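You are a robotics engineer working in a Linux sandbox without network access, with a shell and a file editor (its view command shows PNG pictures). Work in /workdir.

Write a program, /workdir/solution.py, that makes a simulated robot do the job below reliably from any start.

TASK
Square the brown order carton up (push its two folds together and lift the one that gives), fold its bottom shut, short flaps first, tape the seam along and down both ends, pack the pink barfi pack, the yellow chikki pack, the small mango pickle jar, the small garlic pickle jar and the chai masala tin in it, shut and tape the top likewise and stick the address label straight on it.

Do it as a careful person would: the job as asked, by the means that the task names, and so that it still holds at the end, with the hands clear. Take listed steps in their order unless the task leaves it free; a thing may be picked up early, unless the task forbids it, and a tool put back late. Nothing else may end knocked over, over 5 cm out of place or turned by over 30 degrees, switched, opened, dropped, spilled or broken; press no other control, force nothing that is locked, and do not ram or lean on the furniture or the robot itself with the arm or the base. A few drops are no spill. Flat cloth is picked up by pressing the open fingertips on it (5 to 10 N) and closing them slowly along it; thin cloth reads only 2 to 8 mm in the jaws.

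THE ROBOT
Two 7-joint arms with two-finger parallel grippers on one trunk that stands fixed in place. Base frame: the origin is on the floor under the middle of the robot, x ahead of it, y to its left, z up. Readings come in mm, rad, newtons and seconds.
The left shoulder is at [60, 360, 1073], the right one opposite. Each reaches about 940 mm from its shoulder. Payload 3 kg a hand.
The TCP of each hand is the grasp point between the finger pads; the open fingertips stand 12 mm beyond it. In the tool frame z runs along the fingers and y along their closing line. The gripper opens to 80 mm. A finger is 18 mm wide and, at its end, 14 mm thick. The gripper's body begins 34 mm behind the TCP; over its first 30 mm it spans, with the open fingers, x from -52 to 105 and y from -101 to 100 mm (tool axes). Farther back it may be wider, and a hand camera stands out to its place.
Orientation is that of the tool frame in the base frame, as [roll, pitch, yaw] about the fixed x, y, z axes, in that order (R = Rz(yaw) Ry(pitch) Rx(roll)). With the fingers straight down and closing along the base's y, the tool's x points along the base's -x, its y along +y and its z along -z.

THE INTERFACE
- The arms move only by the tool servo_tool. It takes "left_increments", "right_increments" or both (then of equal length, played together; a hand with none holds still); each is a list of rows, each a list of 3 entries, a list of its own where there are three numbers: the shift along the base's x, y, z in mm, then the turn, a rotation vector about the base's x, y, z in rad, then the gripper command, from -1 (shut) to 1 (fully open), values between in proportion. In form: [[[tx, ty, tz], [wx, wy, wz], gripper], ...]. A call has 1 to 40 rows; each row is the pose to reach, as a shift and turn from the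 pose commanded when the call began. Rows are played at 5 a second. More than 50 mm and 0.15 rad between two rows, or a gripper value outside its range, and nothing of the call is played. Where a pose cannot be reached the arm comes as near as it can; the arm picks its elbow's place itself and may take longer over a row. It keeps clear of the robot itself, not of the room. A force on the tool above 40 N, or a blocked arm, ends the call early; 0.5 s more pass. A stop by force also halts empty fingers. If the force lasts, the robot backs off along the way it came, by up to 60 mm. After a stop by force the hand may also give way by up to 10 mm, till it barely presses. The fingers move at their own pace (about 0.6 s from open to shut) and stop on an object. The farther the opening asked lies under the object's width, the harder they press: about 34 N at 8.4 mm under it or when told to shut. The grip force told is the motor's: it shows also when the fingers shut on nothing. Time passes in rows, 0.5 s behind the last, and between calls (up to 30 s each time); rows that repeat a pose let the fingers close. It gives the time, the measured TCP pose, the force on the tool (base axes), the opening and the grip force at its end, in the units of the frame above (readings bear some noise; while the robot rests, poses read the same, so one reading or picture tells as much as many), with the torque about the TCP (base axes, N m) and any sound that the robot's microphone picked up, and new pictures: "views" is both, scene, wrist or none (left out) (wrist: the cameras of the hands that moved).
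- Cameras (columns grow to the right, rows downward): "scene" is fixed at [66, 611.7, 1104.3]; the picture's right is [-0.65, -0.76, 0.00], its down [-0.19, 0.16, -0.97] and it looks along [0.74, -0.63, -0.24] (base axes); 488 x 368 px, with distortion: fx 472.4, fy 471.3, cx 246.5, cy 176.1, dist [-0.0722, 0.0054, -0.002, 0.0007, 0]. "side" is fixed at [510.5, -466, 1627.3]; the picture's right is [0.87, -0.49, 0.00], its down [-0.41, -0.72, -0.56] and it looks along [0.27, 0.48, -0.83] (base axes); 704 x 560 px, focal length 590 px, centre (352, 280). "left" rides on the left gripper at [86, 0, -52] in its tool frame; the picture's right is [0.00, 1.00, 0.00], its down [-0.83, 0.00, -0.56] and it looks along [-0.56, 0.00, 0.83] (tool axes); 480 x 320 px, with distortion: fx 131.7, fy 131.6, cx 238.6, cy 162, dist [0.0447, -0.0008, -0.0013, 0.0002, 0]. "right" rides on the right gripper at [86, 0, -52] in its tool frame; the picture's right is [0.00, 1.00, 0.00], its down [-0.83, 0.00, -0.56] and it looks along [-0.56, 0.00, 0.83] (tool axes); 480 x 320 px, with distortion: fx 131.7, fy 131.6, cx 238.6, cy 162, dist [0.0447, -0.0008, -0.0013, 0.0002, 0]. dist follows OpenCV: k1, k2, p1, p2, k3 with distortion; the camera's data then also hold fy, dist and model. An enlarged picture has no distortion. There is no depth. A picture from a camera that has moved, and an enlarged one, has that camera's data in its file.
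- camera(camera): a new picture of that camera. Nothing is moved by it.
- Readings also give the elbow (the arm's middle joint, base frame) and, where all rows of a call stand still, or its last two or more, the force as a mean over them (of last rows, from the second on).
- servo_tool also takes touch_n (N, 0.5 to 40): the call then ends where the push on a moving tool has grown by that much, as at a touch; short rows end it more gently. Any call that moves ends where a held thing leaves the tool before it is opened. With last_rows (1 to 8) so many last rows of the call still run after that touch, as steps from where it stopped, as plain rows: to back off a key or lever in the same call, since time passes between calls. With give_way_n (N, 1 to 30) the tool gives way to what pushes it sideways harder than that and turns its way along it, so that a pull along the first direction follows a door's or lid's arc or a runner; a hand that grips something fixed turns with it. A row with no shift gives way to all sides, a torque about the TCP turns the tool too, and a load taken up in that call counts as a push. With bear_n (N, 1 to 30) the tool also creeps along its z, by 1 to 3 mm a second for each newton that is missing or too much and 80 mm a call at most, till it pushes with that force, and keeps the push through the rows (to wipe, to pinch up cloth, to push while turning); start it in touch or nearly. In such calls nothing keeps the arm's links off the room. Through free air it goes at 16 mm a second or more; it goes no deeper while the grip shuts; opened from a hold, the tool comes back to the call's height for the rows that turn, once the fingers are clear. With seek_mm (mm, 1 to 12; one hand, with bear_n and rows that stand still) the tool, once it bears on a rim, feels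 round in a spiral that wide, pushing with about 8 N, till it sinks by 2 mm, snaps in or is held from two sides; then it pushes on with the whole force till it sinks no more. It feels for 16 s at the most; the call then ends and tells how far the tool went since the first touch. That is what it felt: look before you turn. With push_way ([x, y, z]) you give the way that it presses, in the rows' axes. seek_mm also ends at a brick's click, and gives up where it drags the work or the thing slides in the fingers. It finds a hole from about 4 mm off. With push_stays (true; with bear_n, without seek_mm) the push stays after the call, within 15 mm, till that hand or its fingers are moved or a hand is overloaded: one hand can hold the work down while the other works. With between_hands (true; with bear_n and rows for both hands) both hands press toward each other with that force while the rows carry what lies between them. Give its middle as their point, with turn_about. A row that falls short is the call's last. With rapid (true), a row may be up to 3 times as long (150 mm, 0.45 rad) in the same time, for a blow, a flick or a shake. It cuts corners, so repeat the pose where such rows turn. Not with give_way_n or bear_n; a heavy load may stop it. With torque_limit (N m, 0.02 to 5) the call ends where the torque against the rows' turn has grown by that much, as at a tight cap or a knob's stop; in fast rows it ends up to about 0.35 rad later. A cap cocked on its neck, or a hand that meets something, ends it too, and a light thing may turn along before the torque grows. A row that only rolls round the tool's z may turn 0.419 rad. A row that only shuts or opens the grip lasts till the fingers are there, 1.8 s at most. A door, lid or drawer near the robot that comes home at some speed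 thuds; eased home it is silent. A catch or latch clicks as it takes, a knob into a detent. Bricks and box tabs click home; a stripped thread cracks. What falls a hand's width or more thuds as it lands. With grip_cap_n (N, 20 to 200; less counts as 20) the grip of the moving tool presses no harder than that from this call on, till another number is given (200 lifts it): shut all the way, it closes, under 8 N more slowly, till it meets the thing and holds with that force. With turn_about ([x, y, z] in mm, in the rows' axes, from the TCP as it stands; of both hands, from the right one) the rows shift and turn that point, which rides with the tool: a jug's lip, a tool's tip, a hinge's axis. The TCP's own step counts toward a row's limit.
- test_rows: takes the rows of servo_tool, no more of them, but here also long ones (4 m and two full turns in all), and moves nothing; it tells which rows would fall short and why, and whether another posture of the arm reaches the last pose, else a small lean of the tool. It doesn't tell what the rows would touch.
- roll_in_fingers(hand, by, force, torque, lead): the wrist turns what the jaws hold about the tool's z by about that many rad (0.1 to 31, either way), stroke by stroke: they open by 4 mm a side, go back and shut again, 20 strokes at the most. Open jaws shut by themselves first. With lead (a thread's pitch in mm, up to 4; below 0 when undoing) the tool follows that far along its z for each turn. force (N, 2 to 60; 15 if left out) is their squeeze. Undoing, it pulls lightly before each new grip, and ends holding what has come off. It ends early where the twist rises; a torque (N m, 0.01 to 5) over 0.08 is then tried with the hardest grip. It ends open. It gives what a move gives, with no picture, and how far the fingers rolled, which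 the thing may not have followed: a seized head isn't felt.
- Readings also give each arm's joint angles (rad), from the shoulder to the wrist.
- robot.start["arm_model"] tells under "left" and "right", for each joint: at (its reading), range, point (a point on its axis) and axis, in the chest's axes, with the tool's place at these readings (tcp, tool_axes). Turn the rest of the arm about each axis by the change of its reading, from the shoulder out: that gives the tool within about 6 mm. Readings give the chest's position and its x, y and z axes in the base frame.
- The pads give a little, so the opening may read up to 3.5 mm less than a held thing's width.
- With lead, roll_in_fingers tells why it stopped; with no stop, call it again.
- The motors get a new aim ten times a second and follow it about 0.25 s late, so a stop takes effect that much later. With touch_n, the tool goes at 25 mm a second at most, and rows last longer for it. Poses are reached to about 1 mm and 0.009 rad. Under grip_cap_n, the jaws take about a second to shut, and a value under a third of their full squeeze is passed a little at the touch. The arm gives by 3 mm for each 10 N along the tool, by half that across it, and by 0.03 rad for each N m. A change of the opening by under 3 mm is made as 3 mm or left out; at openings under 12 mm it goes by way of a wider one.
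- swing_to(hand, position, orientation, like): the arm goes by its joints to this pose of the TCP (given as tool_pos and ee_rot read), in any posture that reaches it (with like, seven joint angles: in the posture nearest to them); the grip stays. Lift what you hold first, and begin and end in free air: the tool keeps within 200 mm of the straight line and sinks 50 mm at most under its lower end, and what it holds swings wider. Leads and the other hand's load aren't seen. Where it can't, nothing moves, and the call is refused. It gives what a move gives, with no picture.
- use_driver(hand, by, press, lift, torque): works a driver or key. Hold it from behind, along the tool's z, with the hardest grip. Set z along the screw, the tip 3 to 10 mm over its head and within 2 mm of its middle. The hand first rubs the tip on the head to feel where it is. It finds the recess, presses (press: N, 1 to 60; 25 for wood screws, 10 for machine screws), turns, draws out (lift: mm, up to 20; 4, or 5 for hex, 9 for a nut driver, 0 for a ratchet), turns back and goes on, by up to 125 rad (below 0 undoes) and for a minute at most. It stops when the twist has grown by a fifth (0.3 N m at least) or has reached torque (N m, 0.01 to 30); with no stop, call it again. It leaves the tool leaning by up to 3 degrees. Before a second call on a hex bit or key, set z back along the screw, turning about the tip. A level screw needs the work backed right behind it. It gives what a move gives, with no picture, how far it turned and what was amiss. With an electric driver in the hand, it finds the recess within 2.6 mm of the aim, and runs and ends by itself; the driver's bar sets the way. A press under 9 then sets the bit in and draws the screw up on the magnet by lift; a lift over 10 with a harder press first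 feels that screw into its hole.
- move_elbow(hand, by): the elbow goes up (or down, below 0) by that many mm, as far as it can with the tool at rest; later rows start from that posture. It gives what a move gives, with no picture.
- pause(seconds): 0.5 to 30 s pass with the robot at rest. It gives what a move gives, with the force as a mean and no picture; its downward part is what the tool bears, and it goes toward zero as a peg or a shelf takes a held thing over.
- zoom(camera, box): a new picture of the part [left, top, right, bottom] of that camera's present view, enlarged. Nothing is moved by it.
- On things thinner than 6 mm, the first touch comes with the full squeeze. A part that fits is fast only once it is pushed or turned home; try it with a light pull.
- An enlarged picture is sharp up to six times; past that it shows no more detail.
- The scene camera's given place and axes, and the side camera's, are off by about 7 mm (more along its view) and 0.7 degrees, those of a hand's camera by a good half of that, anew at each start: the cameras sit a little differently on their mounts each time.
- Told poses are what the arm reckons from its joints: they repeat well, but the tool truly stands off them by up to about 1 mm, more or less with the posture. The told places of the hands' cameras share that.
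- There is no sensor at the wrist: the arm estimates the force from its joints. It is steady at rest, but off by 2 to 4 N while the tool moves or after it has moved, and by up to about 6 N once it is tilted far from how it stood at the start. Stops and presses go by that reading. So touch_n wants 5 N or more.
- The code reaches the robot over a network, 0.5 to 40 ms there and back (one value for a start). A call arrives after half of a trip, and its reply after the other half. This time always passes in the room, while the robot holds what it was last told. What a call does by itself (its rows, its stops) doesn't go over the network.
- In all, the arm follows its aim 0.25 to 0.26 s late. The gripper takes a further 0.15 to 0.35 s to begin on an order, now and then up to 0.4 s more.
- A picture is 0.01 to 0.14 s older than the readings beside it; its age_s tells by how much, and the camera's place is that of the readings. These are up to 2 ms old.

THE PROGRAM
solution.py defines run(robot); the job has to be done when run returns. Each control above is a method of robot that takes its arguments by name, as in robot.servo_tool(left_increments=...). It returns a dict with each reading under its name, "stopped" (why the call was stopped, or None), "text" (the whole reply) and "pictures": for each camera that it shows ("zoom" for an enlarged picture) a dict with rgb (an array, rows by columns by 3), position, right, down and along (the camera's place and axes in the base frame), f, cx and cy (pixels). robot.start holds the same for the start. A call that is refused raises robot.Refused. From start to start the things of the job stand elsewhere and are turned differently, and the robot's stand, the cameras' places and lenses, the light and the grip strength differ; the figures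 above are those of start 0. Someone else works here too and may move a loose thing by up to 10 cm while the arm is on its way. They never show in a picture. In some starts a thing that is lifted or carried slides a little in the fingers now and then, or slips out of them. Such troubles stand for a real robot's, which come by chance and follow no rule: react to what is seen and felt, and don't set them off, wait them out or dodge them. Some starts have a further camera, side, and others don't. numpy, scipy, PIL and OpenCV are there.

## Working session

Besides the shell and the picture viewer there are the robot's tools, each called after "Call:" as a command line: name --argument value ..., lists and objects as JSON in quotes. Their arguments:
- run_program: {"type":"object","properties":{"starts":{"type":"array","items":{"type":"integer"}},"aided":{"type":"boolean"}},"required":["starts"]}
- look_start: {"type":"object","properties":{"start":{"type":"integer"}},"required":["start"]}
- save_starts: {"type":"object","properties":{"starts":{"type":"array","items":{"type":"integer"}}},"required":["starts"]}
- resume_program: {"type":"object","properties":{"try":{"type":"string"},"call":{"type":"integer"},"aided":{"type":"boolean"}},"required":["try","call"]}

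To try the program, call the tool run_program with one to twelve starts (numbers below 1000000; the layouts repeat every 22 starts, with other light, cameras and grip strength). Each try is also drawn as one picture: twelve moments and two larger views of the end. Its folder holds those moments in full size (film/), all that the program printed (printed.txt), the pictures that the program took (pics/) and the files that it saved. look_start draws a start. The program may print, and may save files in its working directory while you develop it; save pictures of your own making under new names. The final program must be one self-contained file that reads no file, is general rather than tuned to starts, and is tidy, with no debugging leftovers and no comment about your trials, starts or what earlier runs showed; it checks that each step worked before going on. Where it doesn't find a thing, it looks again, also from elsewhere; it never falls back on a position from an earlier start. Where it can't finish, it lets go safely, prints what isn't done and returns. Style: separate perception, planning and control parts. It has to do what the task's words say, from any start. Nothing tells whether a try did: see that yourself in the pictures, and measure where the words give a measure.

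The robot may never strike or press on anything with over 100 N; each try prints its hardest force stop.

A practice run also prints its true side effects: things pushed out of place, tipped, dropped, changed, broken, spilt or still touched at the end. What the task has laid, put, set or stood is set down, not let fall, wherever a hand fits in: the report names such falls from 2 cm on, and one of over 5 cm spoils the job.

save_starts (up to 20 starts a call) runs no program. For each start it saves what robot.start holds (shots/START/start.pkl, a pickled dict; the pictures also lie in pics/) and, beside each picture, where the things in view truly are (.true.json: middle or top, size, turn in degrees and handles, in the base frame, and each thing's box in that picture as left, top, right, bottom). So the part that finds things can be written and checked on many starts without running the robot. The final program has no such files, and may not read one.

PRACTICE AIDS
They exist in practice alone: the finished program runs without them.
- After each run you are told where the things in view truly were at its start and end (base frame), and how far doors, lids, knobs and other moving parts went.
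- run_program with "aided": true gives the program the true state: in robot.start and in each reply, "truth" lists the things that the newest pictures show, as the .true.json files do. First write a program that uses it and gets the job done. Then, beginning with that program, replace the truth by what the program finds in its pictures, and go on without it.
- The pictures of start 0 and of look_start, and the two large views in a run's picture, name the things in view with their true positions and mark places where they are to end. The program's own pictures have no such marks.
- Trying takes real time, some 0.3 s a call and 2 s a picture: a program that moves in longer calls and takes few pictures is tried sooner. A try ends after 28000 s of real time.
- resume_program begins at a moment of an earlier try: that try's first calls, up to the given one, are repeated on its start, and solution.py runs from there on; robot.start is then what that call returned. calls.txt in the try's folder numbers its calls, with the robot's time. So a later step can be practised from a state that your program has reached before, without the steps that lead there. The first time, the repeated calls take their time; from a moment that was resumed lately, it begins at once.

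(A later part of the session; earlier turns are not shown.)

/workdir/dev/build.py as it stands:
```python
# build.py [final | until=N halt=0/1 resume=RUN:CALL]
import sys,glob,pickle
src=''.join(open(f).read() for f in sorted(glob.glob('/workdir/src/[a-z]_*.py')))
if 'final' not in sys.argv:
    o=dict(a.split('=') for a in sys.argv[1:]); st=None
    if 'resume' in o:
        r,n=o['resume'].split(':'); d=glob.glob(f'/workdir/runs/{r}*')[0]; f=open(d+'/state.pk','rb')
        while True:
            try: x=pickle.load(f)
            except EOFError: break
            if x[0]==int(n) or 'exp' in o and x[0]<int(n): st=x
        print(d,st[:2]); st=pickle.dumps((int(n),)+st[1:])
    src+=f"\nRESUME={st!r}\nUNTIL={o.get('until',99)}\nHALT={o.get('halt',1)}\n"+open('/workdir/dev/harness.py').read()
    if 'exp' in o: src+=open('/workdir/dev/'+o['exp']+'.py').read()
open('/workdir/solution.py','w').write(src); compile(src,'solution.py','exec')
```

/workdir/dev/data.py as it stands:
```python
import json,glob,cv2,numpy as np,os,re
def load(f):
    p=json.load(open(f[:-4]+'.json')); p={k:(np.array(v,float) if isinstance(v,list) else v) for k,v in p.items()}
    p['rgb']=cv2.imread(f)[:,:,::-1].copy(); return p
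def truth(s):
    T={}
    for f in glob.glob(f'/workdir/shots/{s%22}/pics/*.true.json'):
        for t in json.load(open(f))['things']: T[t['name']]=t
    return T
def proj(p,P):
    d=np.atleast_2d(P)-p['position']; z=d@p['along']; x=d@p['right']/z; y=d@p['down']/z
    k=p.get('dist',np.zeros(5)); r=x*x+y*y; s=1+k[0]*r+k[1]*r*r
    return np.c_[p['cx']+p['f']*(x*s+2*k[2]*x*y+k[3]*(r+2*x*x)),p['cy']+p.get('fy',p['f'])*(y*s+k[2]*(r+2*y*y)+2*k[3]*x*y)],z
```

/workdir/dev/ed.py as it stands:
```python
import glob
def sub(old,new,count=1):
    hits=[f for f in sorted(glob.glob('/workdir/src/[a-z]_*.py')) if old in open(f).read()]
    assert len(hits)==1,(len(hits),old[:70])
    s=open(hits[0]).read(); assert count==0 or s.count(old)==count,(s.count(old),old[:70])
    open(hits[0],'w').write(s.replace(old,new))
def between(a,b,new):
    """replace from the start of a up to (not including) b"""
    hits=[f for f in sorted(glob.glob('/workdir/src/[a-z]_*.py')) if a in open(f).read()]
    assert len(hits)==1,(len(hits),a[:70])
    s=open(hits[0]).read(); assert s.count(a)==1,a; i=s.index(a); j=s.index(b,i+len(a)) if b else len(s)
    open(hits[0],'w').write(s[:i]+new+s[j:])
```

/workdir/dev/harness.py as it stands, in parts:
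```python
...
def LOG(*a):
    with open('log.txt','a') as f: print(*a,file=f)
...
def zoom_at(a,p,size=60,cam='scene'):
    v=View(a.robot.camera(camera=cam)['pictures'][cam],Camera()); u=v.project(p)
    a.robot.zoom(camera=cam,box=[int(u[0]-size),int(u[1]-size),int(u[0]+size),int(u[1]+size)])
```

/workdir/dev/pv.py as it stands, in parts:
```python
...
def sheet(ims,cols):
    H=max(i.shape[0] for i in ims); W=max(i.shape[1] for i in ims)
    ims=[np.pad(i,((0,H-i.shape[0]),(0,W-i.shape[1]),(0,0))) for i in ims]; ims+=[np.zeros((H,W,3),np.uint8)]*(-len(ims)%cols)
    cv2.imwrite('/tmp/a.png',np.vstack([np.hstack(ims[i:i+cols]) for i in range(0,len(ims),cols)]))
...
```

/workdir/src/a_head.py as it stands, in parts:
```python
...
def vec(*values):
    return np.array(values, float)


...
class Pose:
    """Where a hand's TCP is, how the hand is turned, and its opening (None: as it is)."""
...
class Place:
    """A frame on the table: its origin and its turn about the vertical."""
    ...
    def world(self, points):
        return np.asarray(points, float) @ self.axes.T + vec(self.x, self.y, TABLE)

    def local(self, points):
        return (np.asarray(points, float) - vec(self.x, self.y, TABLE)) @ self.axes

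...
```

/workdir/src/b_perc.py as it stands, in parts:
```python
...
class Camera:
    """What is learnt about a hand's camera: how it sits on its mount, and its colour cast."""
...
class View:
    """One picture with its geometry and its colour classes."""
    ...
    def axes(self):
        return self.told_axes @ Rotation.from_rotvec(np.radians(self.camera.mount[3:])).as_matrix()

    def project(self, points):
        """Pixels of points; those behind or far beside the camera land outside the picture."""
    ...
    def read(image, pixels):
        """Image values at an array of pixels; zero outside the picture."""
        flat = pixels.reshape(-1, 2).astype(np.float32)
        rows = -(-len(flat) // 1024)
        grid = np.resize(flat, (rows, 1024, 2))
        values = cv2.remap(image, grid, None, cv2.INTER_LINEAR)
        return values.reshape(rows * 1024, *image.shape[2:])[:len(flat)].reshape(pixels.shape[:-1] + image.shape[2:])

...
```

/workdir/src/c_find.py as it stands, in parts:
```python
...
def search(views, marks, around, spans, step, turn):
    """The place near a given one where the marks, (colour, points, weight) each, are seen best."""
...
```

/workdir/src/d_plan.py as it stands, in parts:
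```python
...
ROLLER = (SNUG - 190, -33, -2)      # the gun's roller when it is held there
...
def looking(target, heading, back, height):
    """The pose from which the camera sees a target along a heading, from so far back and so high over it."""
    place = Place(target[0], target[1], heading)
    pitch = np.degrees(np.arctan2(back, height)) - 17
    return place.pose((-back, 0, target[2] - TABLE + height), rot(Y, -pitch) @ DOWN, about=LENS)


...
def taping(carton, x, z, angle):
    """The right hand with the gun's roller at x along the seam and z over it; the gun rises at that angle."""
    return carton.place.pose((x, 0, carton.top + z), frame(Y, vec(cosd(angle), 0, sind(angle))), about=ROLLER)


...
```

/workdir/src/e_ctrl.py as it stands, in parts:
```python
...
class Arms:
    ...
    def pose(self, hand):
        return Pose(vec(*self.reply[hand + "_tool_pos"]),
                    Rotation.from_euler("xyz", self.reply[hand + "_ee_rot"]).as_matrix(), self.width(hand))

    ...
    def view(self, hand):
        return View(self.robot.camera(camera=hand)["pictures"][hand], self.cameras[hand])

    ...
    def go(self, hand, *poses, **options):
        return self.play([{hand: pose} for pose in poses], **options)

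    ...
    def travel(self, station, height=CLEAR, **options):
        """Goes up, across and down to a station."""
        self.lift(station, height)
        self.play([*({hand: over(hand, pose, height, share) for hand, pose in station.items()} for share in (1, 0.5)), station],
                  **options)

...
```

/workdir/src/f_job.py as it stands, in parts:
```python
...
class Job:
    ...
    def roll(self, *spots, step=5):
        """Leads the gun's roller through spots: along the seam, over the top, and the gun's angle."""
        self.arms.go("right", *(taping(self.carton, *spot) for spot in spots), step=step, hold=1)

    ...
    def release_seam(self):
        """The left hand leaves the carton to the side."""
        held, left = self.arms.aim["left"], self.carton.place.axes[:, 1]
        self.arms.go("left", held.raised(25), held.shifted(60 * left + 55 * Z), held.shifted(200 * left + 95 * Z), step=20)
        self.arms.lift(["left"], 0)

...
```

```bash
cd /workdir/dev; awk '/^== 17/{f=1} f' ../runs/106_start35/log.txt | grep -m2 "find_carton\|==" | cut -c1-120; cat > x13.py <<'E'


def experiment(j):
    a=j.arms; c=j.carton; c.place=Place(*CP); c.upper[:]=90
    a.aim['right']=replace(a.pose('right'),width=0); a.aim['left']=replace(a.pose('left'),width=80)
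    p=a.pose('right'); r=c.place.local(p.point+p.axes@vec(*ROLLER)); LOG('roller',r,c.top)
    x=XF
    for k in np.linspace(0,1,7)[1:]:
        j.roll((x+2+4*k,-49+8*k,168-18*k)); LOG('   k',k)
    zoom_at(a,c.place.world((-120,0,50)),40)
    j.roll((-165, -41, 140), (-175, -35, 145), step=10)
    zoom_at(a,c.place.world((-120,0,50)),40)
    j.release_seam()
    a.go("right", taping(c, -170, 60, 130), taping(c, -100, 100, 130), step=25)
    zoom_at(a,c.place.world((-120,0,50)),40)
    a.go("right", Pose(vec(650, -400, 1100), a.aim['right'].axes), step=30)
    a.travel({'left':looking(c.place.world((-120,0,50)),c.place.yaw-40,130,130)},hold=2); v=a.view('left'); zoom_at(a,c.place.world((-120,0,50)),60,'left')
E
grep -c "tape_near_end>feel" ../runs/106_start35/log.txt; sed -n 34,104p ../src/e_ctrl.py
```

```text
== 17 tape the top #452 t1073
  find_carton  -> (670.4,-50.8,-21.1) skew89.0 [ 90.   90.   90.  103.6] |  | pics [458] 0.3s
8
    def __init__(self, robot):
        self.robot, self.reply = robot, robot.start
        self.aim = {hand: self.pose(hand) for hand in HANDS}
        self.adrift = set()         # hands whose commanded pose is only roughly known
        self.cameras = {hand: Camera() for hand in HANDS}
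        self.heard = ""

    def pose(self, hand):
        return Pose(vec(*self.reply[hand + "_tool_pos"]),
                    Rotation.from_euler("xyz", self.reply[hand + "_ee_rot"]).as_matrix(), self.width(hand))

    def width(self, hand):
        return self.reply[hand + "_width"]

    def force(self, hand):
        return vec(*self.reply[hand + "_force"])

    def torque(self, hand):
        return vec(*self.reply[hand + "_wrist_torque"])

    def view(self, hand):
        return View(self.robot.camera(camera=hand)["pictures"][hand], self.cameras[hand])

    def wait(self, seconds):
        self.reply = self.robot.pause(seconds=seconds)

    def rows(self, stations, step, turn):
        """The stations with as many more between them as the steps ask for."""
        rows, last = [], self.aim
        for station in stations:
            turns = {hand: turning(hand, last[hand].axes, pose.axes) for hand, pose in station.items()}
            count = max(1, *(int(np.ceil(max(np.linalg.norm(pose.point - last[hand].point) / step, turns[hand][1] / turn) - 1e-6))
                             for hand, pose in station.items()))
            rows += [{hand: Pose(last[hand].point + share * (pose.point - last[hand].point), turns[hand][0](share),
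                                 last[hand].width if pose.width is None else pose.width)
                      for hand, pose in station.items()} for share in np.arange(1, count + 1) / count]
            last = rows[-1]
        return rows

    def play(self, stations, step=40, turn=8, hold=0, **options):
        """Goes through stations. Returns whether a touch that was asked for ended the move."""
        rows = self.rows(stations, step, turn)
        rows += rows[-1:] * hold
        for first in range(0, len(rows), 40):
            batch = rows[first:first + 40]
            increments = {hand + "_increments": [[(row[hand].point - self.aim[hand].point).tolist(),
                                                  turn_between(self.aim[hand].axes, row[hand].axes).tolist(),
                                                  float(np.clip(row[hand].width / 40 - 1, -1, 1))] for row in batch]
                          for hand in batch[0]}
            self.reply = self.robot.servo_tool(**increments, **options)
            self.aim.update(batch[-1])
            self.heard += "".join(line for line in self.reply["text"].splitlines() if line.startswith("heard"))
            stopped, short = self.reply["stopped"], "out of reach" in self.reply["text"]
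            missed = short and any(np.linalg.norm(self.pose(hand).point - self.aim[hand].point) > 8 for hand in batch[0])
            if stopped or missed or "bear_n" in options:
                self.adrift.update(batch[0])
                self.take_as_aim(batch[0])
            if stopped and "as was asked" in stopped:
                return True
            if stopped or missed:
                raise Trouble(stopped or "a pose is out of reach")
        return False

    def take_as_aim(self, hands):
        for hand in hands:
            self.aim[hand] = self.pose(hand).opened(self.aim[hand].width)

    def go(self, hand, *poses, **options):
        return self.play([{hand: pose} for pose in poses], **options)

    def grip(self, hand, width, **options):
```

```bash
cd /workdir/dev; sed -i '1s/.*/\nCP=(670.4,-50.8,-21.1); XF=-130.5/' x13.py; python3 build.py resume=106_start35:503 exp=x13
```

```text
/workdir/runs/106_start35 (452, 17)
```

Call:
resume_program --try "106_start35" --call 503

```text
start 35: the program ran to its end; ended at 1207 s after 21 calls; force stops 0; side effects: order tape gun is still touched; picture: runs/107_start35/film.png
truly, at the start (base frame, mm): brown order carton middle [710.0, 24.0, 742.0], turned -96.0 degrees; pink barfi pack middle [753.0, 374.0, 758.0], turned 1.0 degrees; brown order carton inside top [666.0, 28.0, 828.0], turned -96.0 degrees; yellow chikki pack middle [834.0, 284.0, 755.0], turned 3.0 degrees; small mango pickle jar middle [595.0, 234.0, 761.0], turned -70.0 degrees; small garlic pickle jar middle [627.0, 330.0, 761.0], turned -93.0 degrees; chai masala tin middle [681.0, 231.0, 761.0], turned -75.0 degrees; address label middle [884.0, -297.0, 815.0], turned -65.0 degrees; brown order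 carton back bottom flap middle [600.0, -136.0, 752.0], turned to 0.0 degrees (shut 90.0, open 0.0); brown order carton right bottom flap middle [601.0, -171.0, 745.0], turned to -0.0 degrees (shut 90.0, open 0.0); brown order carton back wall middle [693.0, -145.0, 752.0], turned to 178.0 degrees (shut 90.0, open 0.0); brown order carton front bottom flap middle [617.0, 33.0, 742.0], turned to 0.0 degrees (shut 90.0, open 0.0); brown order carton right wall middle [690.0, -180.0, 745.0], turned to 2.0 degrees (shut 90.0, open 0.0); brown order carton left bottom flap middle [624.0, 68.0, 749.0], turned to 0.0 degrees (shut 90.0, open 0.0); brown order carton left wall middle [714.0, 59.0, 749.0], turned to 2.0 degrees (shut 90.0, open 0.0); brown order carton back top flap middle [787.0, -154.0, 752.0], turned to 0.0 degrees (shut 90.0, open 0.0)
truly, at the end (base frame, mm): brown order carton middle [644.0, -134.0, 792.0], turned 159.0 degrees; pink barfi pack middle [769.0, -58.0, 765.0], turned -111.0 degrees; brown order carton inside top [675.0, -53.0, 748.0], turned 159.0 degrees; yellow chikki pack middle [689.0, -27.0, 758.0], turned 69.0 degrees; small mango pickle jar middle [660.0, -99.0, 765.0], turned 179.0 degrees; small garlic pickle jar middle [600.0, 8.0, 769.0], turned 150.0 degrees; chai masala tin middle [581.0, -47.0, 768.0], turned -6.0 degrees; address label middle [884.0, -297.0, 815.0], turned -65.0 degrees; red tape gun middle [681.0, -414.0, 1088.0], turned -21.0 degrees; brown order carton right top flap middle [601.0, -24.0, 839.0], turned to 90.0 degrees (shut 90.0, open 0.0); brown order carton right wall middle [561.0, -9.0, 792.0], turned to 89.7 degrees (shut 90.0, open 0.0); brown order carton back top flap middle [690.0, -12.0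, 843.0], turned to 90.3 degrees (shut 90.0, open 0.0); brown order carton right bottom flap middle [601.0, -24.0, 745.0], turned to 89.8 degrees (shut 90.0, open 0.0); brown order carton front top flap middle [659.0, -93.0, 843.0], turned to 90.2 degrees (shut 90.0, open 0.0); brown order carton back wall middle [705.0, 29.0, 792.0], turned to 90.3 degrees (shut 90.0, open 0.0); brown order carton back bottom flap middle [690.0, -12.0, 742.0], turned to 90.0 degrees (shut 90.0, open 0.0)
truly, parts that move: brown order carton back bottom flap turns from 90 (shut) to 0 (open) degrees: 0 at the start, -0.1 to 90.3 on the way, 90 at the end; brown order carton right bottom flap turns from 90 (shut) to 0 (open) degrees: -0 at the start, -0 to 115.5 on the way, 89.8 at the end; brown order carton back wall turns from 90 (shut) to 0 (open) degrees: 178 at the start, 47.5 to 178 on the way, 90.3 at the end; brown order carton front bottom flap turns from 90 (shut) to 0 (open) degrees: 0 at the start, -0.1 to 90.3 on the way, 90 at the end; brown order carton right wall turns from 90 (shut) to 0 (open) degrees: 2 at the start, 2 to 132.5 on the way, 89.7 at the end; brown order carton left bottom flap turns from 90 (shut) to 0 (open) degrees: 0 at the start, 0 to 115.9 on the way, 89.7 at the end; brown order carton left wall turns from 90 (shut) to 0 (open) degrees: 2 at the start, 2 to 132.5 on the way, 89.7 at the end; brown order carton back top flap turns from 90 (shut) to 0 (open) degrees: 0 at the start, -0.3 to 90.3 on the way, 90.3 at the end
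```

```bash
cd /workdir/dev; sed 's/  */ /g' ../runs/107*/log.txt | cut -c1-150; python3 mont.py 107 4 300 zoom
```

```text
roller [-132.5 0.3 56.2] 107.0
#504 t1184 experiment>roll r[406.7 53.3 874.6] F[-9. 4.7 0.9] w22.3 M[-0.24, 0.8, 0.06] heard: snap, rip
 k 0.16666666666666666
#505 t1185 experiment>roll r[412.3 50.8 883.2] F[-6.3 3.5 -1.4] w22.6 M[-0.23, 0.69, -0.01] 
 k 0.3333333333333333
#506 t1186 experiment>roll r[418.2 48.9 892.2] F[-4.3 3. -2.2] w22.6 M[-0.11, 0.69, 0.14] 
 k 0.5
#507 t1188 experiment>roll r[423.3 47.1 901.7] F[-2.7 0.6 -1.8] w22.9 M[0.08, 0.46, 0.32] heard: snap, rip
 k 0.6666666666666666
#508 t1189 experiment>roll r[428.8 44.8 909.8] F[-3.9 1.9 -1.3] w22.9 M[-0.27, 0.64, 0.12] 
 k 0.8333333333333333
#509 t1190 experiment>roll r[435.4 42.1 918.2] F[-3.8 0.8 -2.4] w22.9 M[-0.09, 0.59, 0.14] 
 k 1.0
#512 t1192 experiment>roll r[399. 56.2 935.7] F[ 1.1 0.2 -1.6] w22.9 M[-0.1, 0.15, 0.39] 
#515 t1196 experiment>release_seam l[793.6 186.3 940.4] F[2.2 0.3 0.9] w80.0 
#516 t1199 steps>experiment r[ 502.6 16.6 1097.2] F[-1.6 2.1 -0.2] w22.6 M[-0.45, 0.22, -0.01] heard: snap
#519 t1203 steps>experiment r[ 652.1 -401.1 1099.9] F[-0.1 2.2 -0.4] w22.6 M[-0.39, 0.32, 0.1] 
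#520 t1204 travel>lift l[ 778.8 185.9 1045.2] F[ 1.8 1.5 -1.7] w80.0 
#521 t1207 experiment>travel l[543.4 18.3 900.6] F[ 3.5 2.3 -0.9] w80.0 
== end #524 t1207
/workdir/runs/107_start35 4
```

View /tmp/a.png

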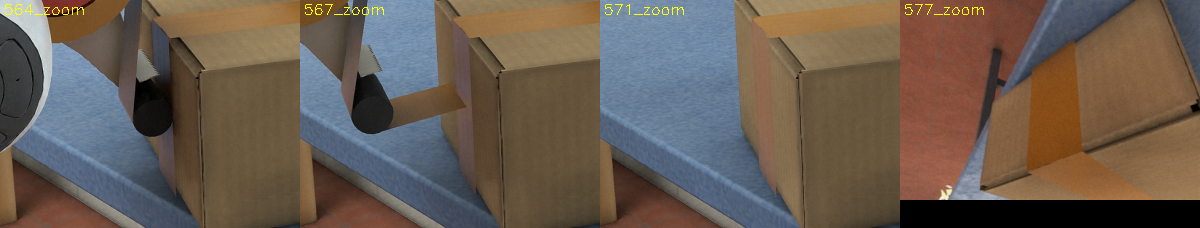

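```bash
cd /workdir/dev; cat > x13.py <<'E'

CP=(670.4,-50.8,-21.1); XF=-130.5
def experiment(j):
    a=j.arms; c=j.carton; c.place=Place(*CP); c.upper[:]=90
    a.aim['right']=replace(a.pose('right'),width=0); a.aim['left']=replace(a.pose('left'),width=80)
    x=XF
    for k in np.linspace(0,2,9)[1:]:
        j.roll((x+2+3*k,-49-2*k,168-18*k)); p=a.pose('right'); LOG('   k',k,c.place.local(p.point+p.axes@vec(*ROLLER)))
        if 'snap' in a.reply['text']: break
    zoom_at(a,c.place.world((-120,0,50)),40)
    j.roll((-165, -41, 140), (-175, -35, 145), step=10)
    zoom_at(a,c.place.world((-120,0,50)),40)
E
python3 build.py resume=106_start35:503 exp=x13
```

```text
/workdir/runs/106_start35 (452, 17)
```

Call:
resume_program --try "106_start35" --call 503

```text
start 35: the program ran to its end; ended at 1187 s after 6 calls; force stops 0; side effects: order carton back top is still touched; order tape gun is still touched; picture: runs/108_start35/film.png
truly, at the start (base frame, mm): brown order carton middle [710.0, 24.0, 742.0], turned -96.0 degrees; pink barfi pack middle [753.0, 374.0, 758.0], turned 1.0 degrees; brown order carton inside top [666.0, 28.0, 828.0], turned -96.0 degrees; yellow chikki pack middle [834.0, 284.0, 755.0], turned 3.0 degrees; small mango pickle jar middle [595.0, 234.0, 761.0], turned -70.0 degrees; small garlic pickle jar middle [627.0, 330.0, 761.0], turned -93.0 degrees; chai masala tin middle [681.0, 231.0, 761.0], turned -75.0 degrees; address label middle [884.0, -297.0, 815.0], turned -65.0 degrees; brown order carton back bottom flap middle [600.0, -136.0, 752.0], turned to 0.0 degrees (shut 90.0, open 0.0); brown order carton right bottom flap middle [601.0, -171.0, 745.0], turned to -0.0 degrees (shut 90.0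, open 0.0); brown order carton back wall middle [693.0, -145.0, 752.0], turned to 178.0 degrees (shut 90.0, open 0.0); brown order carton front bottom flap middle [617.0, 33.0, 742.0], turned to 0.0 degrees (shut 90.0, open 0.0); brown order carton right wall middle [690.0, -180.0, 745.0], turned to 2.0 degrees (shut 90.0, open 0.0); brown order carton left bottom flap middle [624.0, 68.0, 749.0], turned to 0.0 degrees (shut 90.0, open 0.0); brown order carton left wall middle [714.0, 59.0, 749.0], turned to 2.0 degrees (shut 90.0, open 0.0); brown order carton back top flap middle [787.0, -154.0, 752.0], turned to 0.0 degrees (shut 90.0, open 0.0)
truly, at the end (base frame, mm): brown order carton middle [644.0, -134.0, 792.0], turned 159.0 degrees; address label middle [884.0, -297.0, 815.0], turned -65.0 degrees; brown order carton back top flap middle [690.0, -11.0, 843.0], turned to 90.3 degrees (shut 90.0, open 0.0); red tape gun middle [429.0, 43.0, 932.0], turned -21.0 degrees; brown order carton back wall middle [705.0, 29.0, 792.0], turned to 90.3 degrees (shut 90.0, open 0.0); brown order carton left top flap middle [748.0, -80.0, 839.0], turned to 90.0 degrees (shut 90.0, open 0.0); brown order carton front top flap middle [659.0, -93.0, 843.0], turned to 90.2 degrees (shut 90.0, open 0.0); brown order carton right top flap middle [601.0, -24.0, 839.0], turned to 90.0 degrees (shut 90.0, open 0.0); brown order carton right wall middle [561.0, -9.0, 792.0], turned to 89.7 degrees (shut 90.0, open 0.0); leaflet middle [1042.0, 32.0, 873.0], turned -90.0 degrees; label feeder middle [907.0, -287.0, 777.0], turned -65.0 degrees
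truly, parts that move: brown order carton back bottom flap turns from 90 (shut) to 0 (open) degrees: 0 at the start, 0 to 0 on the way, 0 at the end; brown order carton right bottom flap turns from 90 (shut) to 0 (open) degrees: -0 at the start, -0 to -0 on the way, -0 at the end; brown order carton back wall turns from 90 (shut) to 0 (open) degrees: 178 at the start, 90.3 to 178 on the way, 90.3 at the end; brown order carton front bottom flap turns from 90 (shut) to 0 (open) degrees: 0 at the start, 0 to 90 on the way, 90 at the end; brown order carton right wall turns from 90 (shut) to 0 (open) degrees: 2 at the start, 2 to 89.7 on the way, 89.7 at the end; brown order carton left bottom flap turns from 90 (shut) to 0 (open) degrees: 0 at the start, 0 to 0 on the way, 0 at the end; brown order carton left wall turns from 90 (shut) to 0 (open) degrees: 2 at the start, 2 to 2 on the way, 2 at the end; brown order carton back top flap turns from 90 (shut) to 0 (open) degrees: 0 at the start, 0 to 90.3 on the way, 90.3 at the end
```

```bash
cd /workdir/dev; sed 's/  */ /g' ../runs/108*/log.txt | cut -c1-150
```

```text
#504 t1184 experiment>roll r[409.6 52.5 876.3] F[-7.8 4.5 0.8] w22.6 M[-0.36, 0.7, 0.16] heard: snap, rip
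 k 0.25 [-128.2 1.2 55.9]
#507 t1187 experiment>roll r[399.1 56.1 935. ] F[ 0.9 1.3 -2.3] w22.6 M[-0.23, 0.18, 0.32] 
== end #509 t1187
```

```bash
cd /workdir; ls runs/00[1-4]*/pics | head -40 | tr '\n' ' '; grep -n -i "leaflet" dev/*.py | cut -c1-160 | head -5
```

```text
runs/002_start0/pics: 000_left.json 000_left.png 000_right.json 000_right.png 000_scene.json 000_scene.png 000_side.json 000_side.png 001_zoom.json 001_zoom.png 002_zoom.json 002_zoom.png 003_zoom.json 003_zoom.png 004_zoom.json 004_zoom.png 005_zoom.json 005_zoom.png 006_zoom.json 006_zoom.png 007_zoom.json 007_zoom.png  runs/003_start0/pics: 000_left.json 000_left.png 000_right.json 000_right.png 000_scene.json 000_scene.png 000_side.json 000_side.png 002_right.json 002_right.png 003_zoom.json 003_zoom.png 005_right.json 005_right.png 006_zoom.json 
```

```bash
cd /workdir/dev; python3 mont.py 002 4 220 zoom; cp /tmp/a.png /tmp/b.png; ls ../runs/003_start0/pics | grep zoom.png | tr '\n' ' '
```

```text
/workdir/runs/002_start0 7
003_zoom.png 006_zoom.png 007_zoom.png 008_zoom.png 009_zoom.png 
```

View /tmp/b.png

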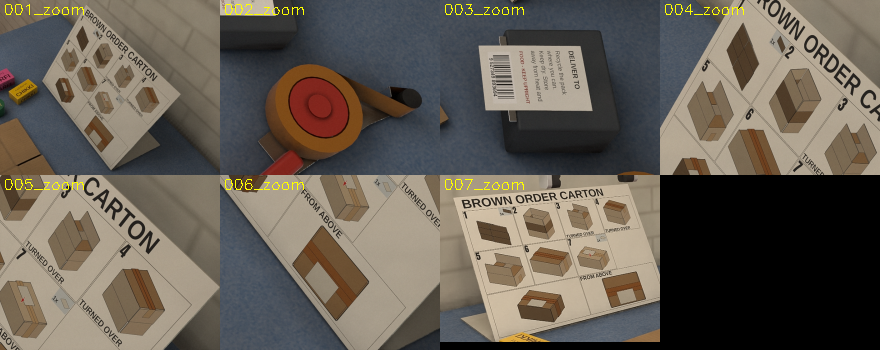

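```bash
cd /workdir/dev; python3 -c "
import cv2,numpy as np
a=cv2.imread('../runs/002_start0/pics/005_zoom.png'); b=cv2.imread('../runs/002_start0/pics/007_zoom.png'); print(a.shape,b.shape)
b=b[b.shape[0]*2//5:]; H=420
cv2.imwrite('/tmp/a.png',np.hstack([cv2.resize(x,(x.shape[1]*H//x.shape[0],H),interpolation=cv2.INTER_CUBIC) for x in (a[a.shape[0]//3:,a.shape[1]//3:],b[:,:b.shape[1]*3//4])]))"
```

```text
(560, 704, 3) (372, 488, 3)
```

View /tmp/a.png

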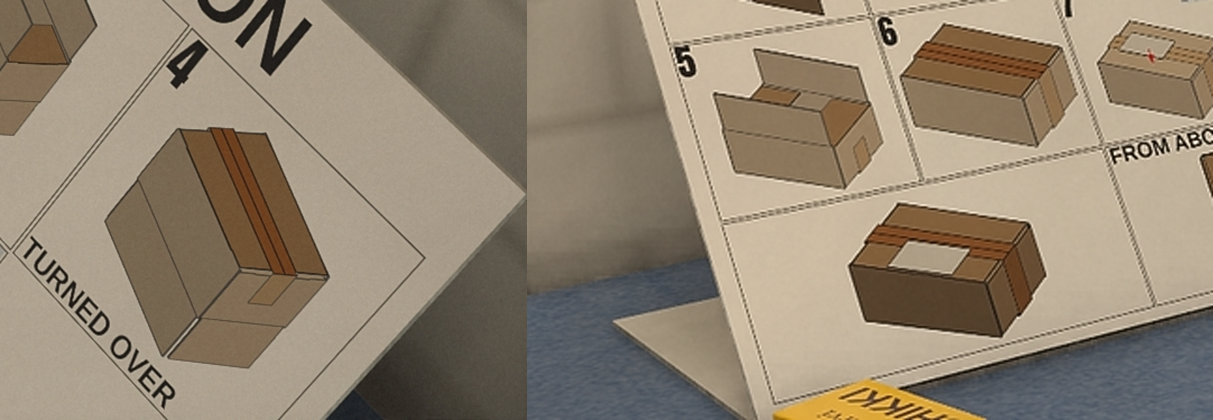

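```bash
cd /workdir/dev; ls ../runs/106_start36/film | tr '\n' ' '; python3 - <<'E'
from pv import *
d='/workdir/runs/106_start36'
v=View(load(d+'/pics/000_scene.png'),Camera())
fs=sorted(glob.glob(d+'/film/*'))
P=Place(654,-52,-24)
g=np.stack(np.meshgrid([-121.],np.arange(95,-95,-.5),np.arange(125,-20,-.5),indexing='ij'),-1)[0].transpose(1,0,2)
ims=[]
for f in (fs[6],fs[7],fs[11]):
    im=cv2.imread(f).astype(np.float32); 
    o=np.ascontiguousarray(v.read(im,v.project(P.world(g.reshape(-1,3)))).reshape(*g.shape).astype(np.uint8))
    for z in range(0,121,10): cv2.line(o,(120,(125-z)*2),(135 if z%50 else 150,(125-z)*2),(0,255,255))
    ims.append(o)
sheet(ims,3)
E
```

```text
00_0s.png 01_40s.png 02_81s.png 03_148s.png 04_249s.png 05_348s.png 06_437s.png 07_603s.png 08_833s.png 09_1040s.png 10_1217s.png 11_1299s.png 
```

View /tmp/a.png

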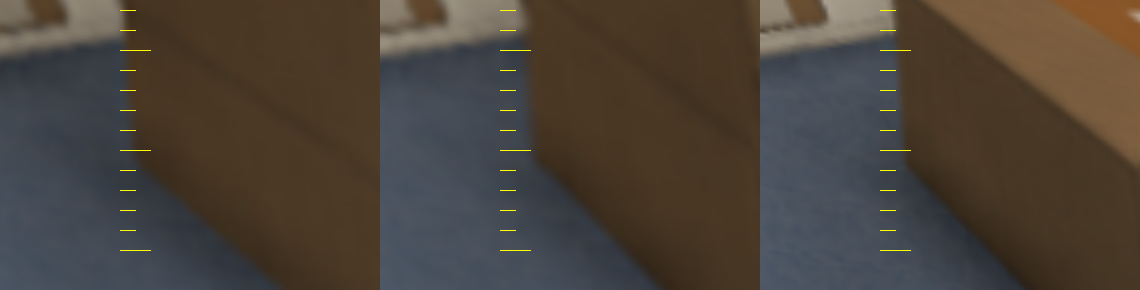

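```bash
cd /workdir/dev; python3 - <<'E'
from pv import *
d='/workdir/runs/106_start36'
v=View(load(d+'/pics/000_scene.png'),Camera())
fs=sorted(glob.glob(d+'/film/*'))
P=Place(654,-52,-24)
g=np.stack(np.meshgrid([-121.],np.arange(95,-95,-.5),np.arange(125,-20,-.5),indexing='ij'),-1)[0].transpose(1,0,2)
ims=[]
for f in (fs[7],fs[8],fs[11]):
    im=cv2.imread(f).astype(np.float32); k=im.shape[1]/v.rgb.shape[1]; print(im.shape,v.rgb.shape)
    o=np.ascontiguousarray(v.read(im,(v.project(P.world(g.reshape(-1,3)))+.5)*k-.5).reshape(*g.shape).astype(np.uint8))
    for z in range(0,121,10): cv2.line(o,(120,(125-z)*2),(135 if z%50 else 150,(125-z)*2),(0,255,255))
    ims.append(o)
sheet(ims,3)
E
```

```text
(400, 640, 3) (368, 488, 3)
(400, 640, 3) (368, 488, 3)
(400, 640, 3) (368, 488, 3)
```

View /tmp/a.png

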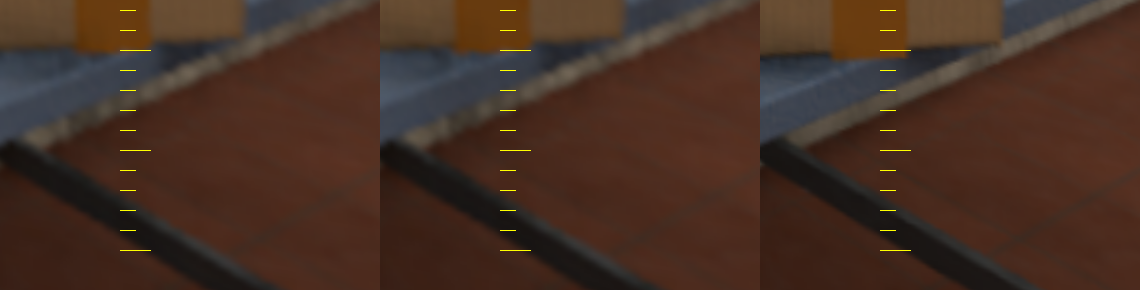

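```bash
cd /workdir/dev; python3 - <<'E'
from pv import *
d='/workdir/runs/106_start36'
v=View(load(d+'/pics/000_scene.png'),Camera())
fs=sorted(glob.glob(d+'/film/*'))
P=Place(654,-52,-24)
g=np.stack(np.meshgrid([-121.],np.arange(95,-95,-.5),np.arange(125,-20,-.5),indexing='ij'),-1)[0].transpose(1,0,2)
ims=[]
for f in (fs[7],fs[11]):
    im=cv2.imread(f).astype(np.float32)
    o=np.ascontiguousarray(v.read(im,(v.project(P.world(g.reshape(-1,3)))-(244,184))*400/368+(320,200)).reshape(*g.shape).astype(np.uint8))
    for z in range(0,121,10): cv2.line(o,(120,(125-z)*2),(135 if z%50 else 150,(125-z)*2),(0,255,255))
    ims.append(o)
sheet(ims,3)
E
```

```text
(no output)
```

View /tmp/a.png

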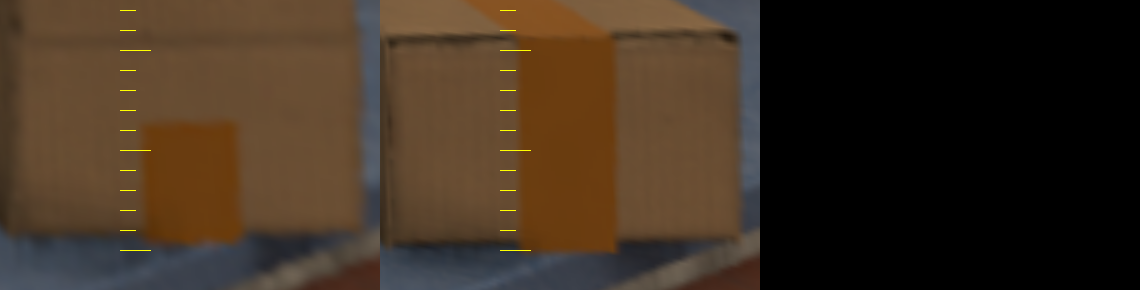

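```bash
cd /workdir/dev; cat > e.py <<'E'
from ed import *
between('''    """How far down the roller goes on the far''','''def plan_work_place''','''    """How far down the roller goes on the far and the near end, and where it stays for the cut.

    The tape's tail reaches 8 mm beyond the roller on the far end. The top's tape just keeps off the bottom's."""
    return (-43, -52, -43) if carton.lower else (-44, -52, -52)


''')
E
python3 e.py; sed -n 16,40p ../runs/106_start38/log.txt | grep -v "^#" | cut -c1-150; grep "plan_gun\|find_thing tape\|== \(6\|7\|17\|18\) " ../runs/106_start41/log.txt | cut -c1-110; sed -n 211,248p ../src/f_job.py; grep -n "def plan_squaring" -A27 ../src/d_plan.py
```

```text
== 1 square the carton up #15 t20
  plan_squaring -> [(628.0,-36.0,-12.0) 120] 2.0s
  find_carton  -> (624.2,-35.1,0.1) skew2.2 [ 0.2 -0.4 -0.1  1.1] |  | pics [25, 26] 0.3s
!! there is no room for the hands
  find_carton  -> (624.2,-34.6,-0.0) skew2.2 [ 0.2 -0.5 -0.1  1. ] |  | pics [37, 38] 0.4s
  find_carton  -> (624.2,-34.5,-0.1) skew2.2 [ 0.1 -0.4 -0.1  0.5] |  | pics [37, 38] 0.4s
  find_thing tape gun -> (855.0,-530.9,19.0) |  | pics [11, 12, 14, 15] 0.3s
== 6 tape the bottom #121 t328
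  find_thing tape gun -> (855.7,-531.0,19.4) |  | pics [129, 132] 0.1s
  plan_gun_rest -> (785.0,-530.0,12.0) 0.0s
  plan_gun_rest -> (785.0,-530.0,12.0) 0.0s
  plan_gun_shift -> [[ 846. -534.  767.] [ 846. -534.  777.] [ 834. -534.  777.] [ 823. -534.  777.] [ 811. -5
  find_thing tape gun -> (786.6,-529.9,11.9) |  | pics [143, 146] 0.1s
  find_thing tape gun -> (786.7,-530.3,11.9) |  | pics [149] 0.0s
== 7 put the tape gun back #200 t498
  find_thing tape gun -> (792.9,-528.4,12.1) |  | pics [202, 205] 0.1s
  plan_gun_shift -> [[ 783. -530.  767.] [ 783. -530.  777.] [ 794. -531.  777.] [ 804. -532.  777.] [ 815. -5
  find_thing tape gun -> (856.2,-531.0,19.4) |  | pics [217, 220] 0.1s
== 17 tape the top #455 t1074
  find_thing tape gun -> (856.2,-531.1,19.4) |  | pics [463, 466] 0.1s
  plan_gun_rest -> (785.0,-530.0,12.0) 0.0s
  plan_gun_rest -> (785.0,-530.0,12.0) 0.0s
  plan_gun_shift -> [[ 847. -534.  767.] [ 847. -534.  777.] [ 835. -534.  777.] [ 823. -534.  777.] [ 811. -5
  find_thing tape gun -> (785.8,-530.2,11.8) |  | pics [477, 480] 0.1s
  find_thing tape gun -> (785.3,-531.2,11.8) |  | pics [483] 0.0s
== 18 put the tape gun back #537 t1245
  find_thing tape gun -> (792.1,-528.3,11.9) |  | pics [539, 542] 0.1s
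  plan_gun_shift -> [[ 782. -530.  767.] [ 782. -530.  777.] [ 793. -531.  777.] [ 804. -532.  777.] [ 814. -5
  find_thing tape gun -> (855.5,-531.0,19.2) |  | pics [556, 559] 0.1s
    def square_up(self):
        arms = self.arms
        if abs(self.carton.skew - 90) <= 8:
            return
        place, slide = plan_squaring(self.carton, self.things(), may_drag=self.carton.skew < 10)
        if place is not self.carton.place:
            self.drag(place, 2 * BOARD)
            place, slide = plan_squaring(self.carton, self.things(), may_drag=False)
        base, start = base_of(self.carton), np.clip(self.carton.skew, 2, 75)
        slid, left = base.shifted(0, -slide), base.axes[:, 1]
        self.approach_carton({hand: pose.raised(60) for hand, pose in folds_pushed(base, start, 24).items()})
        arms.play([{hand: pose.raised(8) for hand, pose in folds_pushed(base, start, 24).items()}], step=15, hold=1)
        arms.play([folds_pushed(base, start, 18)], step=2.5)
        arms.play([folds_pushed(base, start)], step=3, hold=2)
        middle = max(40, start)
        arms.play([folds_pushed(base, angle) for angle in np.linspace(start, middle, 9)], step=8, hold=2)
        arms.play([folds_pushed(slid, angle) for angle in np.linspace(middle, 78, 9)], step=8, hold=2)
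        arms.play([{**folds_pushed(slid, angle), "right": wall_pushed(slid, angle, below)}
                   for angle, below in ((83, 12), (90, 14))], step=6)
        # The right hand holds the carton square while the left one goes to its upper wall.
        arms.go("right", wall_pushed(slid, 90, 45), step=6)
        arms.go("right", wall_pushed(slid, 90, 59), step=3)
        arms.bear("right", 15, push_stays=True)
        low = arms.aim["left"]
        arms.go("left", low.shifted(15 * left + 8 * Z), low.shifted(20 * left + 80 * Z),
                replace(low.shifted(20 * left + 200 * Z), axes=slid.axes @ CAMERA_LEFT),
                upper_wall_led(slid, 90, 22), step=25)
        arms.go("left", upper_wall_led(slid, 90), step=4, hold=2)
        arms.go("right", *(arms.aim["right"].shifted(-out * left + up * Z) for out, up in ((10, 10), (100, 60))), step=20)
        # The folds spring back, so they are taken past square and kept there a while.
        arms.go("left", *(upper_wall_led(slid, angle) for angle in (95, 100, 110, 120, 126, 131)), step=10, hold=2)
        arms.wait(30)
        arms.go("left", *(upper_wall_led(slid, angle) for angle in (126, 120, 110, 100, 90)),
                upper_wall_led(slid, 90, 22), step=10)
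        self.look(place=slid, skew=89)
        if abs(self.carton.skew - 90) > 8:
            raise Trouble("the carton doesn't stay square")

215:def plan_squaring(carton, things, may_drag):
216-    """Where to square the flat carton up, and how far to slide it to the right on the way."""
217-    def room_at(place):
218-        base = base_of(replace(carton, place=place))
219-        corner, _ = drag_way(carton.place, place)
220-        swept = [footprint(carton, between) for between in (corner, corner.toward(place, 0.5), place)]
221-        return min(room([folds_pushed(base, carton.skew, 24), folds_pushed(base, max(40, carton.skew))], things),
222-                   clearance(np.vstack(swept), [thing for thing in things if thing.colour != "white"]) + 6)
223-
224-    def room_slid(place, slide):
225-        base = base_of(replace(carton, place=place)).shifted(0, -slide)
226-        stations = [folds_pushed(base, angle) for angle in (40, 52, 65, 90)] + [{"left": upper_wall_led(base, 131)}]
227-        return min(room(stations, things), turn_room(Carton(base, LYING), Place(680, base.y, 0), STAND_GRIP, things))
228-
229-    def slides(place):
230-        return sorted(np.arange(0, 171, 12), key=lambda slide: abs(place.y + HALF_WIDE - slide + 70))[:7]
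231-
232-    def room_in_all(place):
233-        spare = room_at(place)
234-        return spare if spare < 0 else min(spare, max(room_slid(place, slide) for slide in slides(place)))
235-
236-    options = [carton.place]
237-    if may_drag:
238-        options += places(np.arange(592, 701, 18), np.arange(-100, -19, 16), (-12, -6, 0), replace(carton.place, yaw=0))
239-    place = choose(options, room_in_all)
240-    return place, choose(slides(place), lambda slide: room_slid(place, slide), 14)
241-
242-
```

```bash
cd /workdir/dev; cat > y7.py <<'E'
import glob,re
seen=set()
for d in sorted(glob.glob('/workdir/runs/*')):
    try: L=open(d+'/log.txt').read().split('\n')
    except: continue
    t0=None
    for l in L:
        m=re.match(r'#(\d+) t(\d+) (\S+) (\w)\[([^\]]*)\]',l)
        if not m: continue
        if 'grip' in m[3] and re.search(r' g(\d\d)',l): t0=int(m[2]); p0=m[5]; w=re.search(r' w([\d.]+)',l)[1]
        if 'left the tool' in l and 'experiment' not in l:
            print(d[-11:],m[3],m[4],'w',w,'dt',t0 and int(m[2])-t0,p0.split(),m[5].split())
E
python3 y7.py | tr -d "',"; grep -l "left the tool" ../runs/*/printed.txt | tr '\n' ' '
```

```text
075_start11 travel>lift l w 55.0 dt 2 [759.6 356.6 769.5] [759.7 356.7 853.6]
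083_start11 take>pick l w 49.5 dt 1 [760.6 222.2 767.8] [759.7 221.9 827.5]
083_start11 travel>lift l w 53.0 dt 3 [601.7 351.1 777.1] [601.7 351. 956.3]
083_start12 tape>take_gun r w 21.8 dt 2 [737. -479.5 766.1] [737.2 -479.7 904.9]
083_start12 tape>take_gun r w 21.8 dt 3 [730.7 -532.7 766.7] [730.7 -532.7 1016.7]
083_start12 tape>take_gun r w 21.8 dt 1 [774.7 -599.5 768.1] [774.8 -599.5 846.4]
/083_start7 g>stick_label r w 1.0 dt 2 [778.1 -327.7 834.7] [763.1 -329.3 850.5]
/083_start9 take>pick l w 49.8 dt 2 [883.1 240.6 767.7] [882.5 239.6 827.2]
/083_start9 g>stick_label r w 1.0 dt 1 [866.2 -225. 836.1] [850.2 -226.8 851.]
/086_start1 tape>tape_far_end r w 21.8 dt 6 [840.8 -512.2 766.4] [809.2 -431.8 1062.6]
086_start13 take>pick l w 52.8 dt 1 [680.3 229.1 775.6] [680.4 228.9 836.]
086_start15 take_gun>lift r w 22.0 dt 2 [839.4 -512.9 767.9] [827. -513.6 872.6]
086_start17 take_gun>lift r w 21.8 dt 1 [731.8 -535.5 767.6] [731.3 -535.6 871.7]
086_start18 put_back>set_down r w 22.0 dt 95 [786.8 -484.6 767.3] [781.8 -483.3 953.]
/086_start9 put_back>set_down r w 22.0 dt 94 [733.5 -397.6 766.4] [728.5 -397.9 815.4]
/086_start9 take_gun>lift r w 22.0 dt 2 [727.2 -412. 767.2] [726.4 -412.1 845.2]
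/086_start9 put_back>set_down r w 22.0 dt 95 [734.7 -410. 767.5] [728.6 -397.6 806.3]
/086_start9 take_gun>lift r w 22.0 dt 1 [730.6 -420.9 767.2] [729.6 -421.5 841.]
/086_start9 take_gun>lift r w 22.0 dt 2 [738.3 -396.1 766.1] [738.5 -396.8 835.]
095_start30 set_in>travel l w 49.7 dt 8 [759.1 260.2 767.7] [692.4 38. 990.2]
106_start35 set_in>travel l w 49.6 dt 8 [832.3 283.4 767.7] [748.1 124.9 989.6]
106_start35 take>pick l w 49.6 dt 2 [751.9 133. 766.] [751.6 133.3 826.3]
106_start37 travel>lift l w 54.9 dt 3 [780.5 360.4 769.6] [780.6 360.6 963.9]
106_start38 take_gun>lift r w 21.9 dt 2 [805.4 -508.1 766.9] [805.1 -508.5 898.3]
106_start38 set_in>travel l w 55.0 dt 5 [769.5 389.6 769.7] [749.9 286.8 990.]
../runs/075_start11/printed.txt ../runs/083_start11/printed.txt ../runs/083_start12/printed.txt ../runs/083_start7/printed.txt ../runs/083_start9/printed.txt ../runs/086_start1/printed.txt ../runs/086_start13/printed.txt ../runs/086_start15/printed.txt ../runs/086_start17/printed.txt ../runs/086_start18/printed.txt ../runs/086_start9/printed.txt ../runs/094_start24/printed.txt ../runs/095_start30/printed.txt ../runs/106_start35/printed.txt ../runs/106_start37/printed.txt ../runs/106_start38/printed.txt 
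```

```bash
cd /workdir/dev; python3 build.py halt=0
```

```text
(no output)
```

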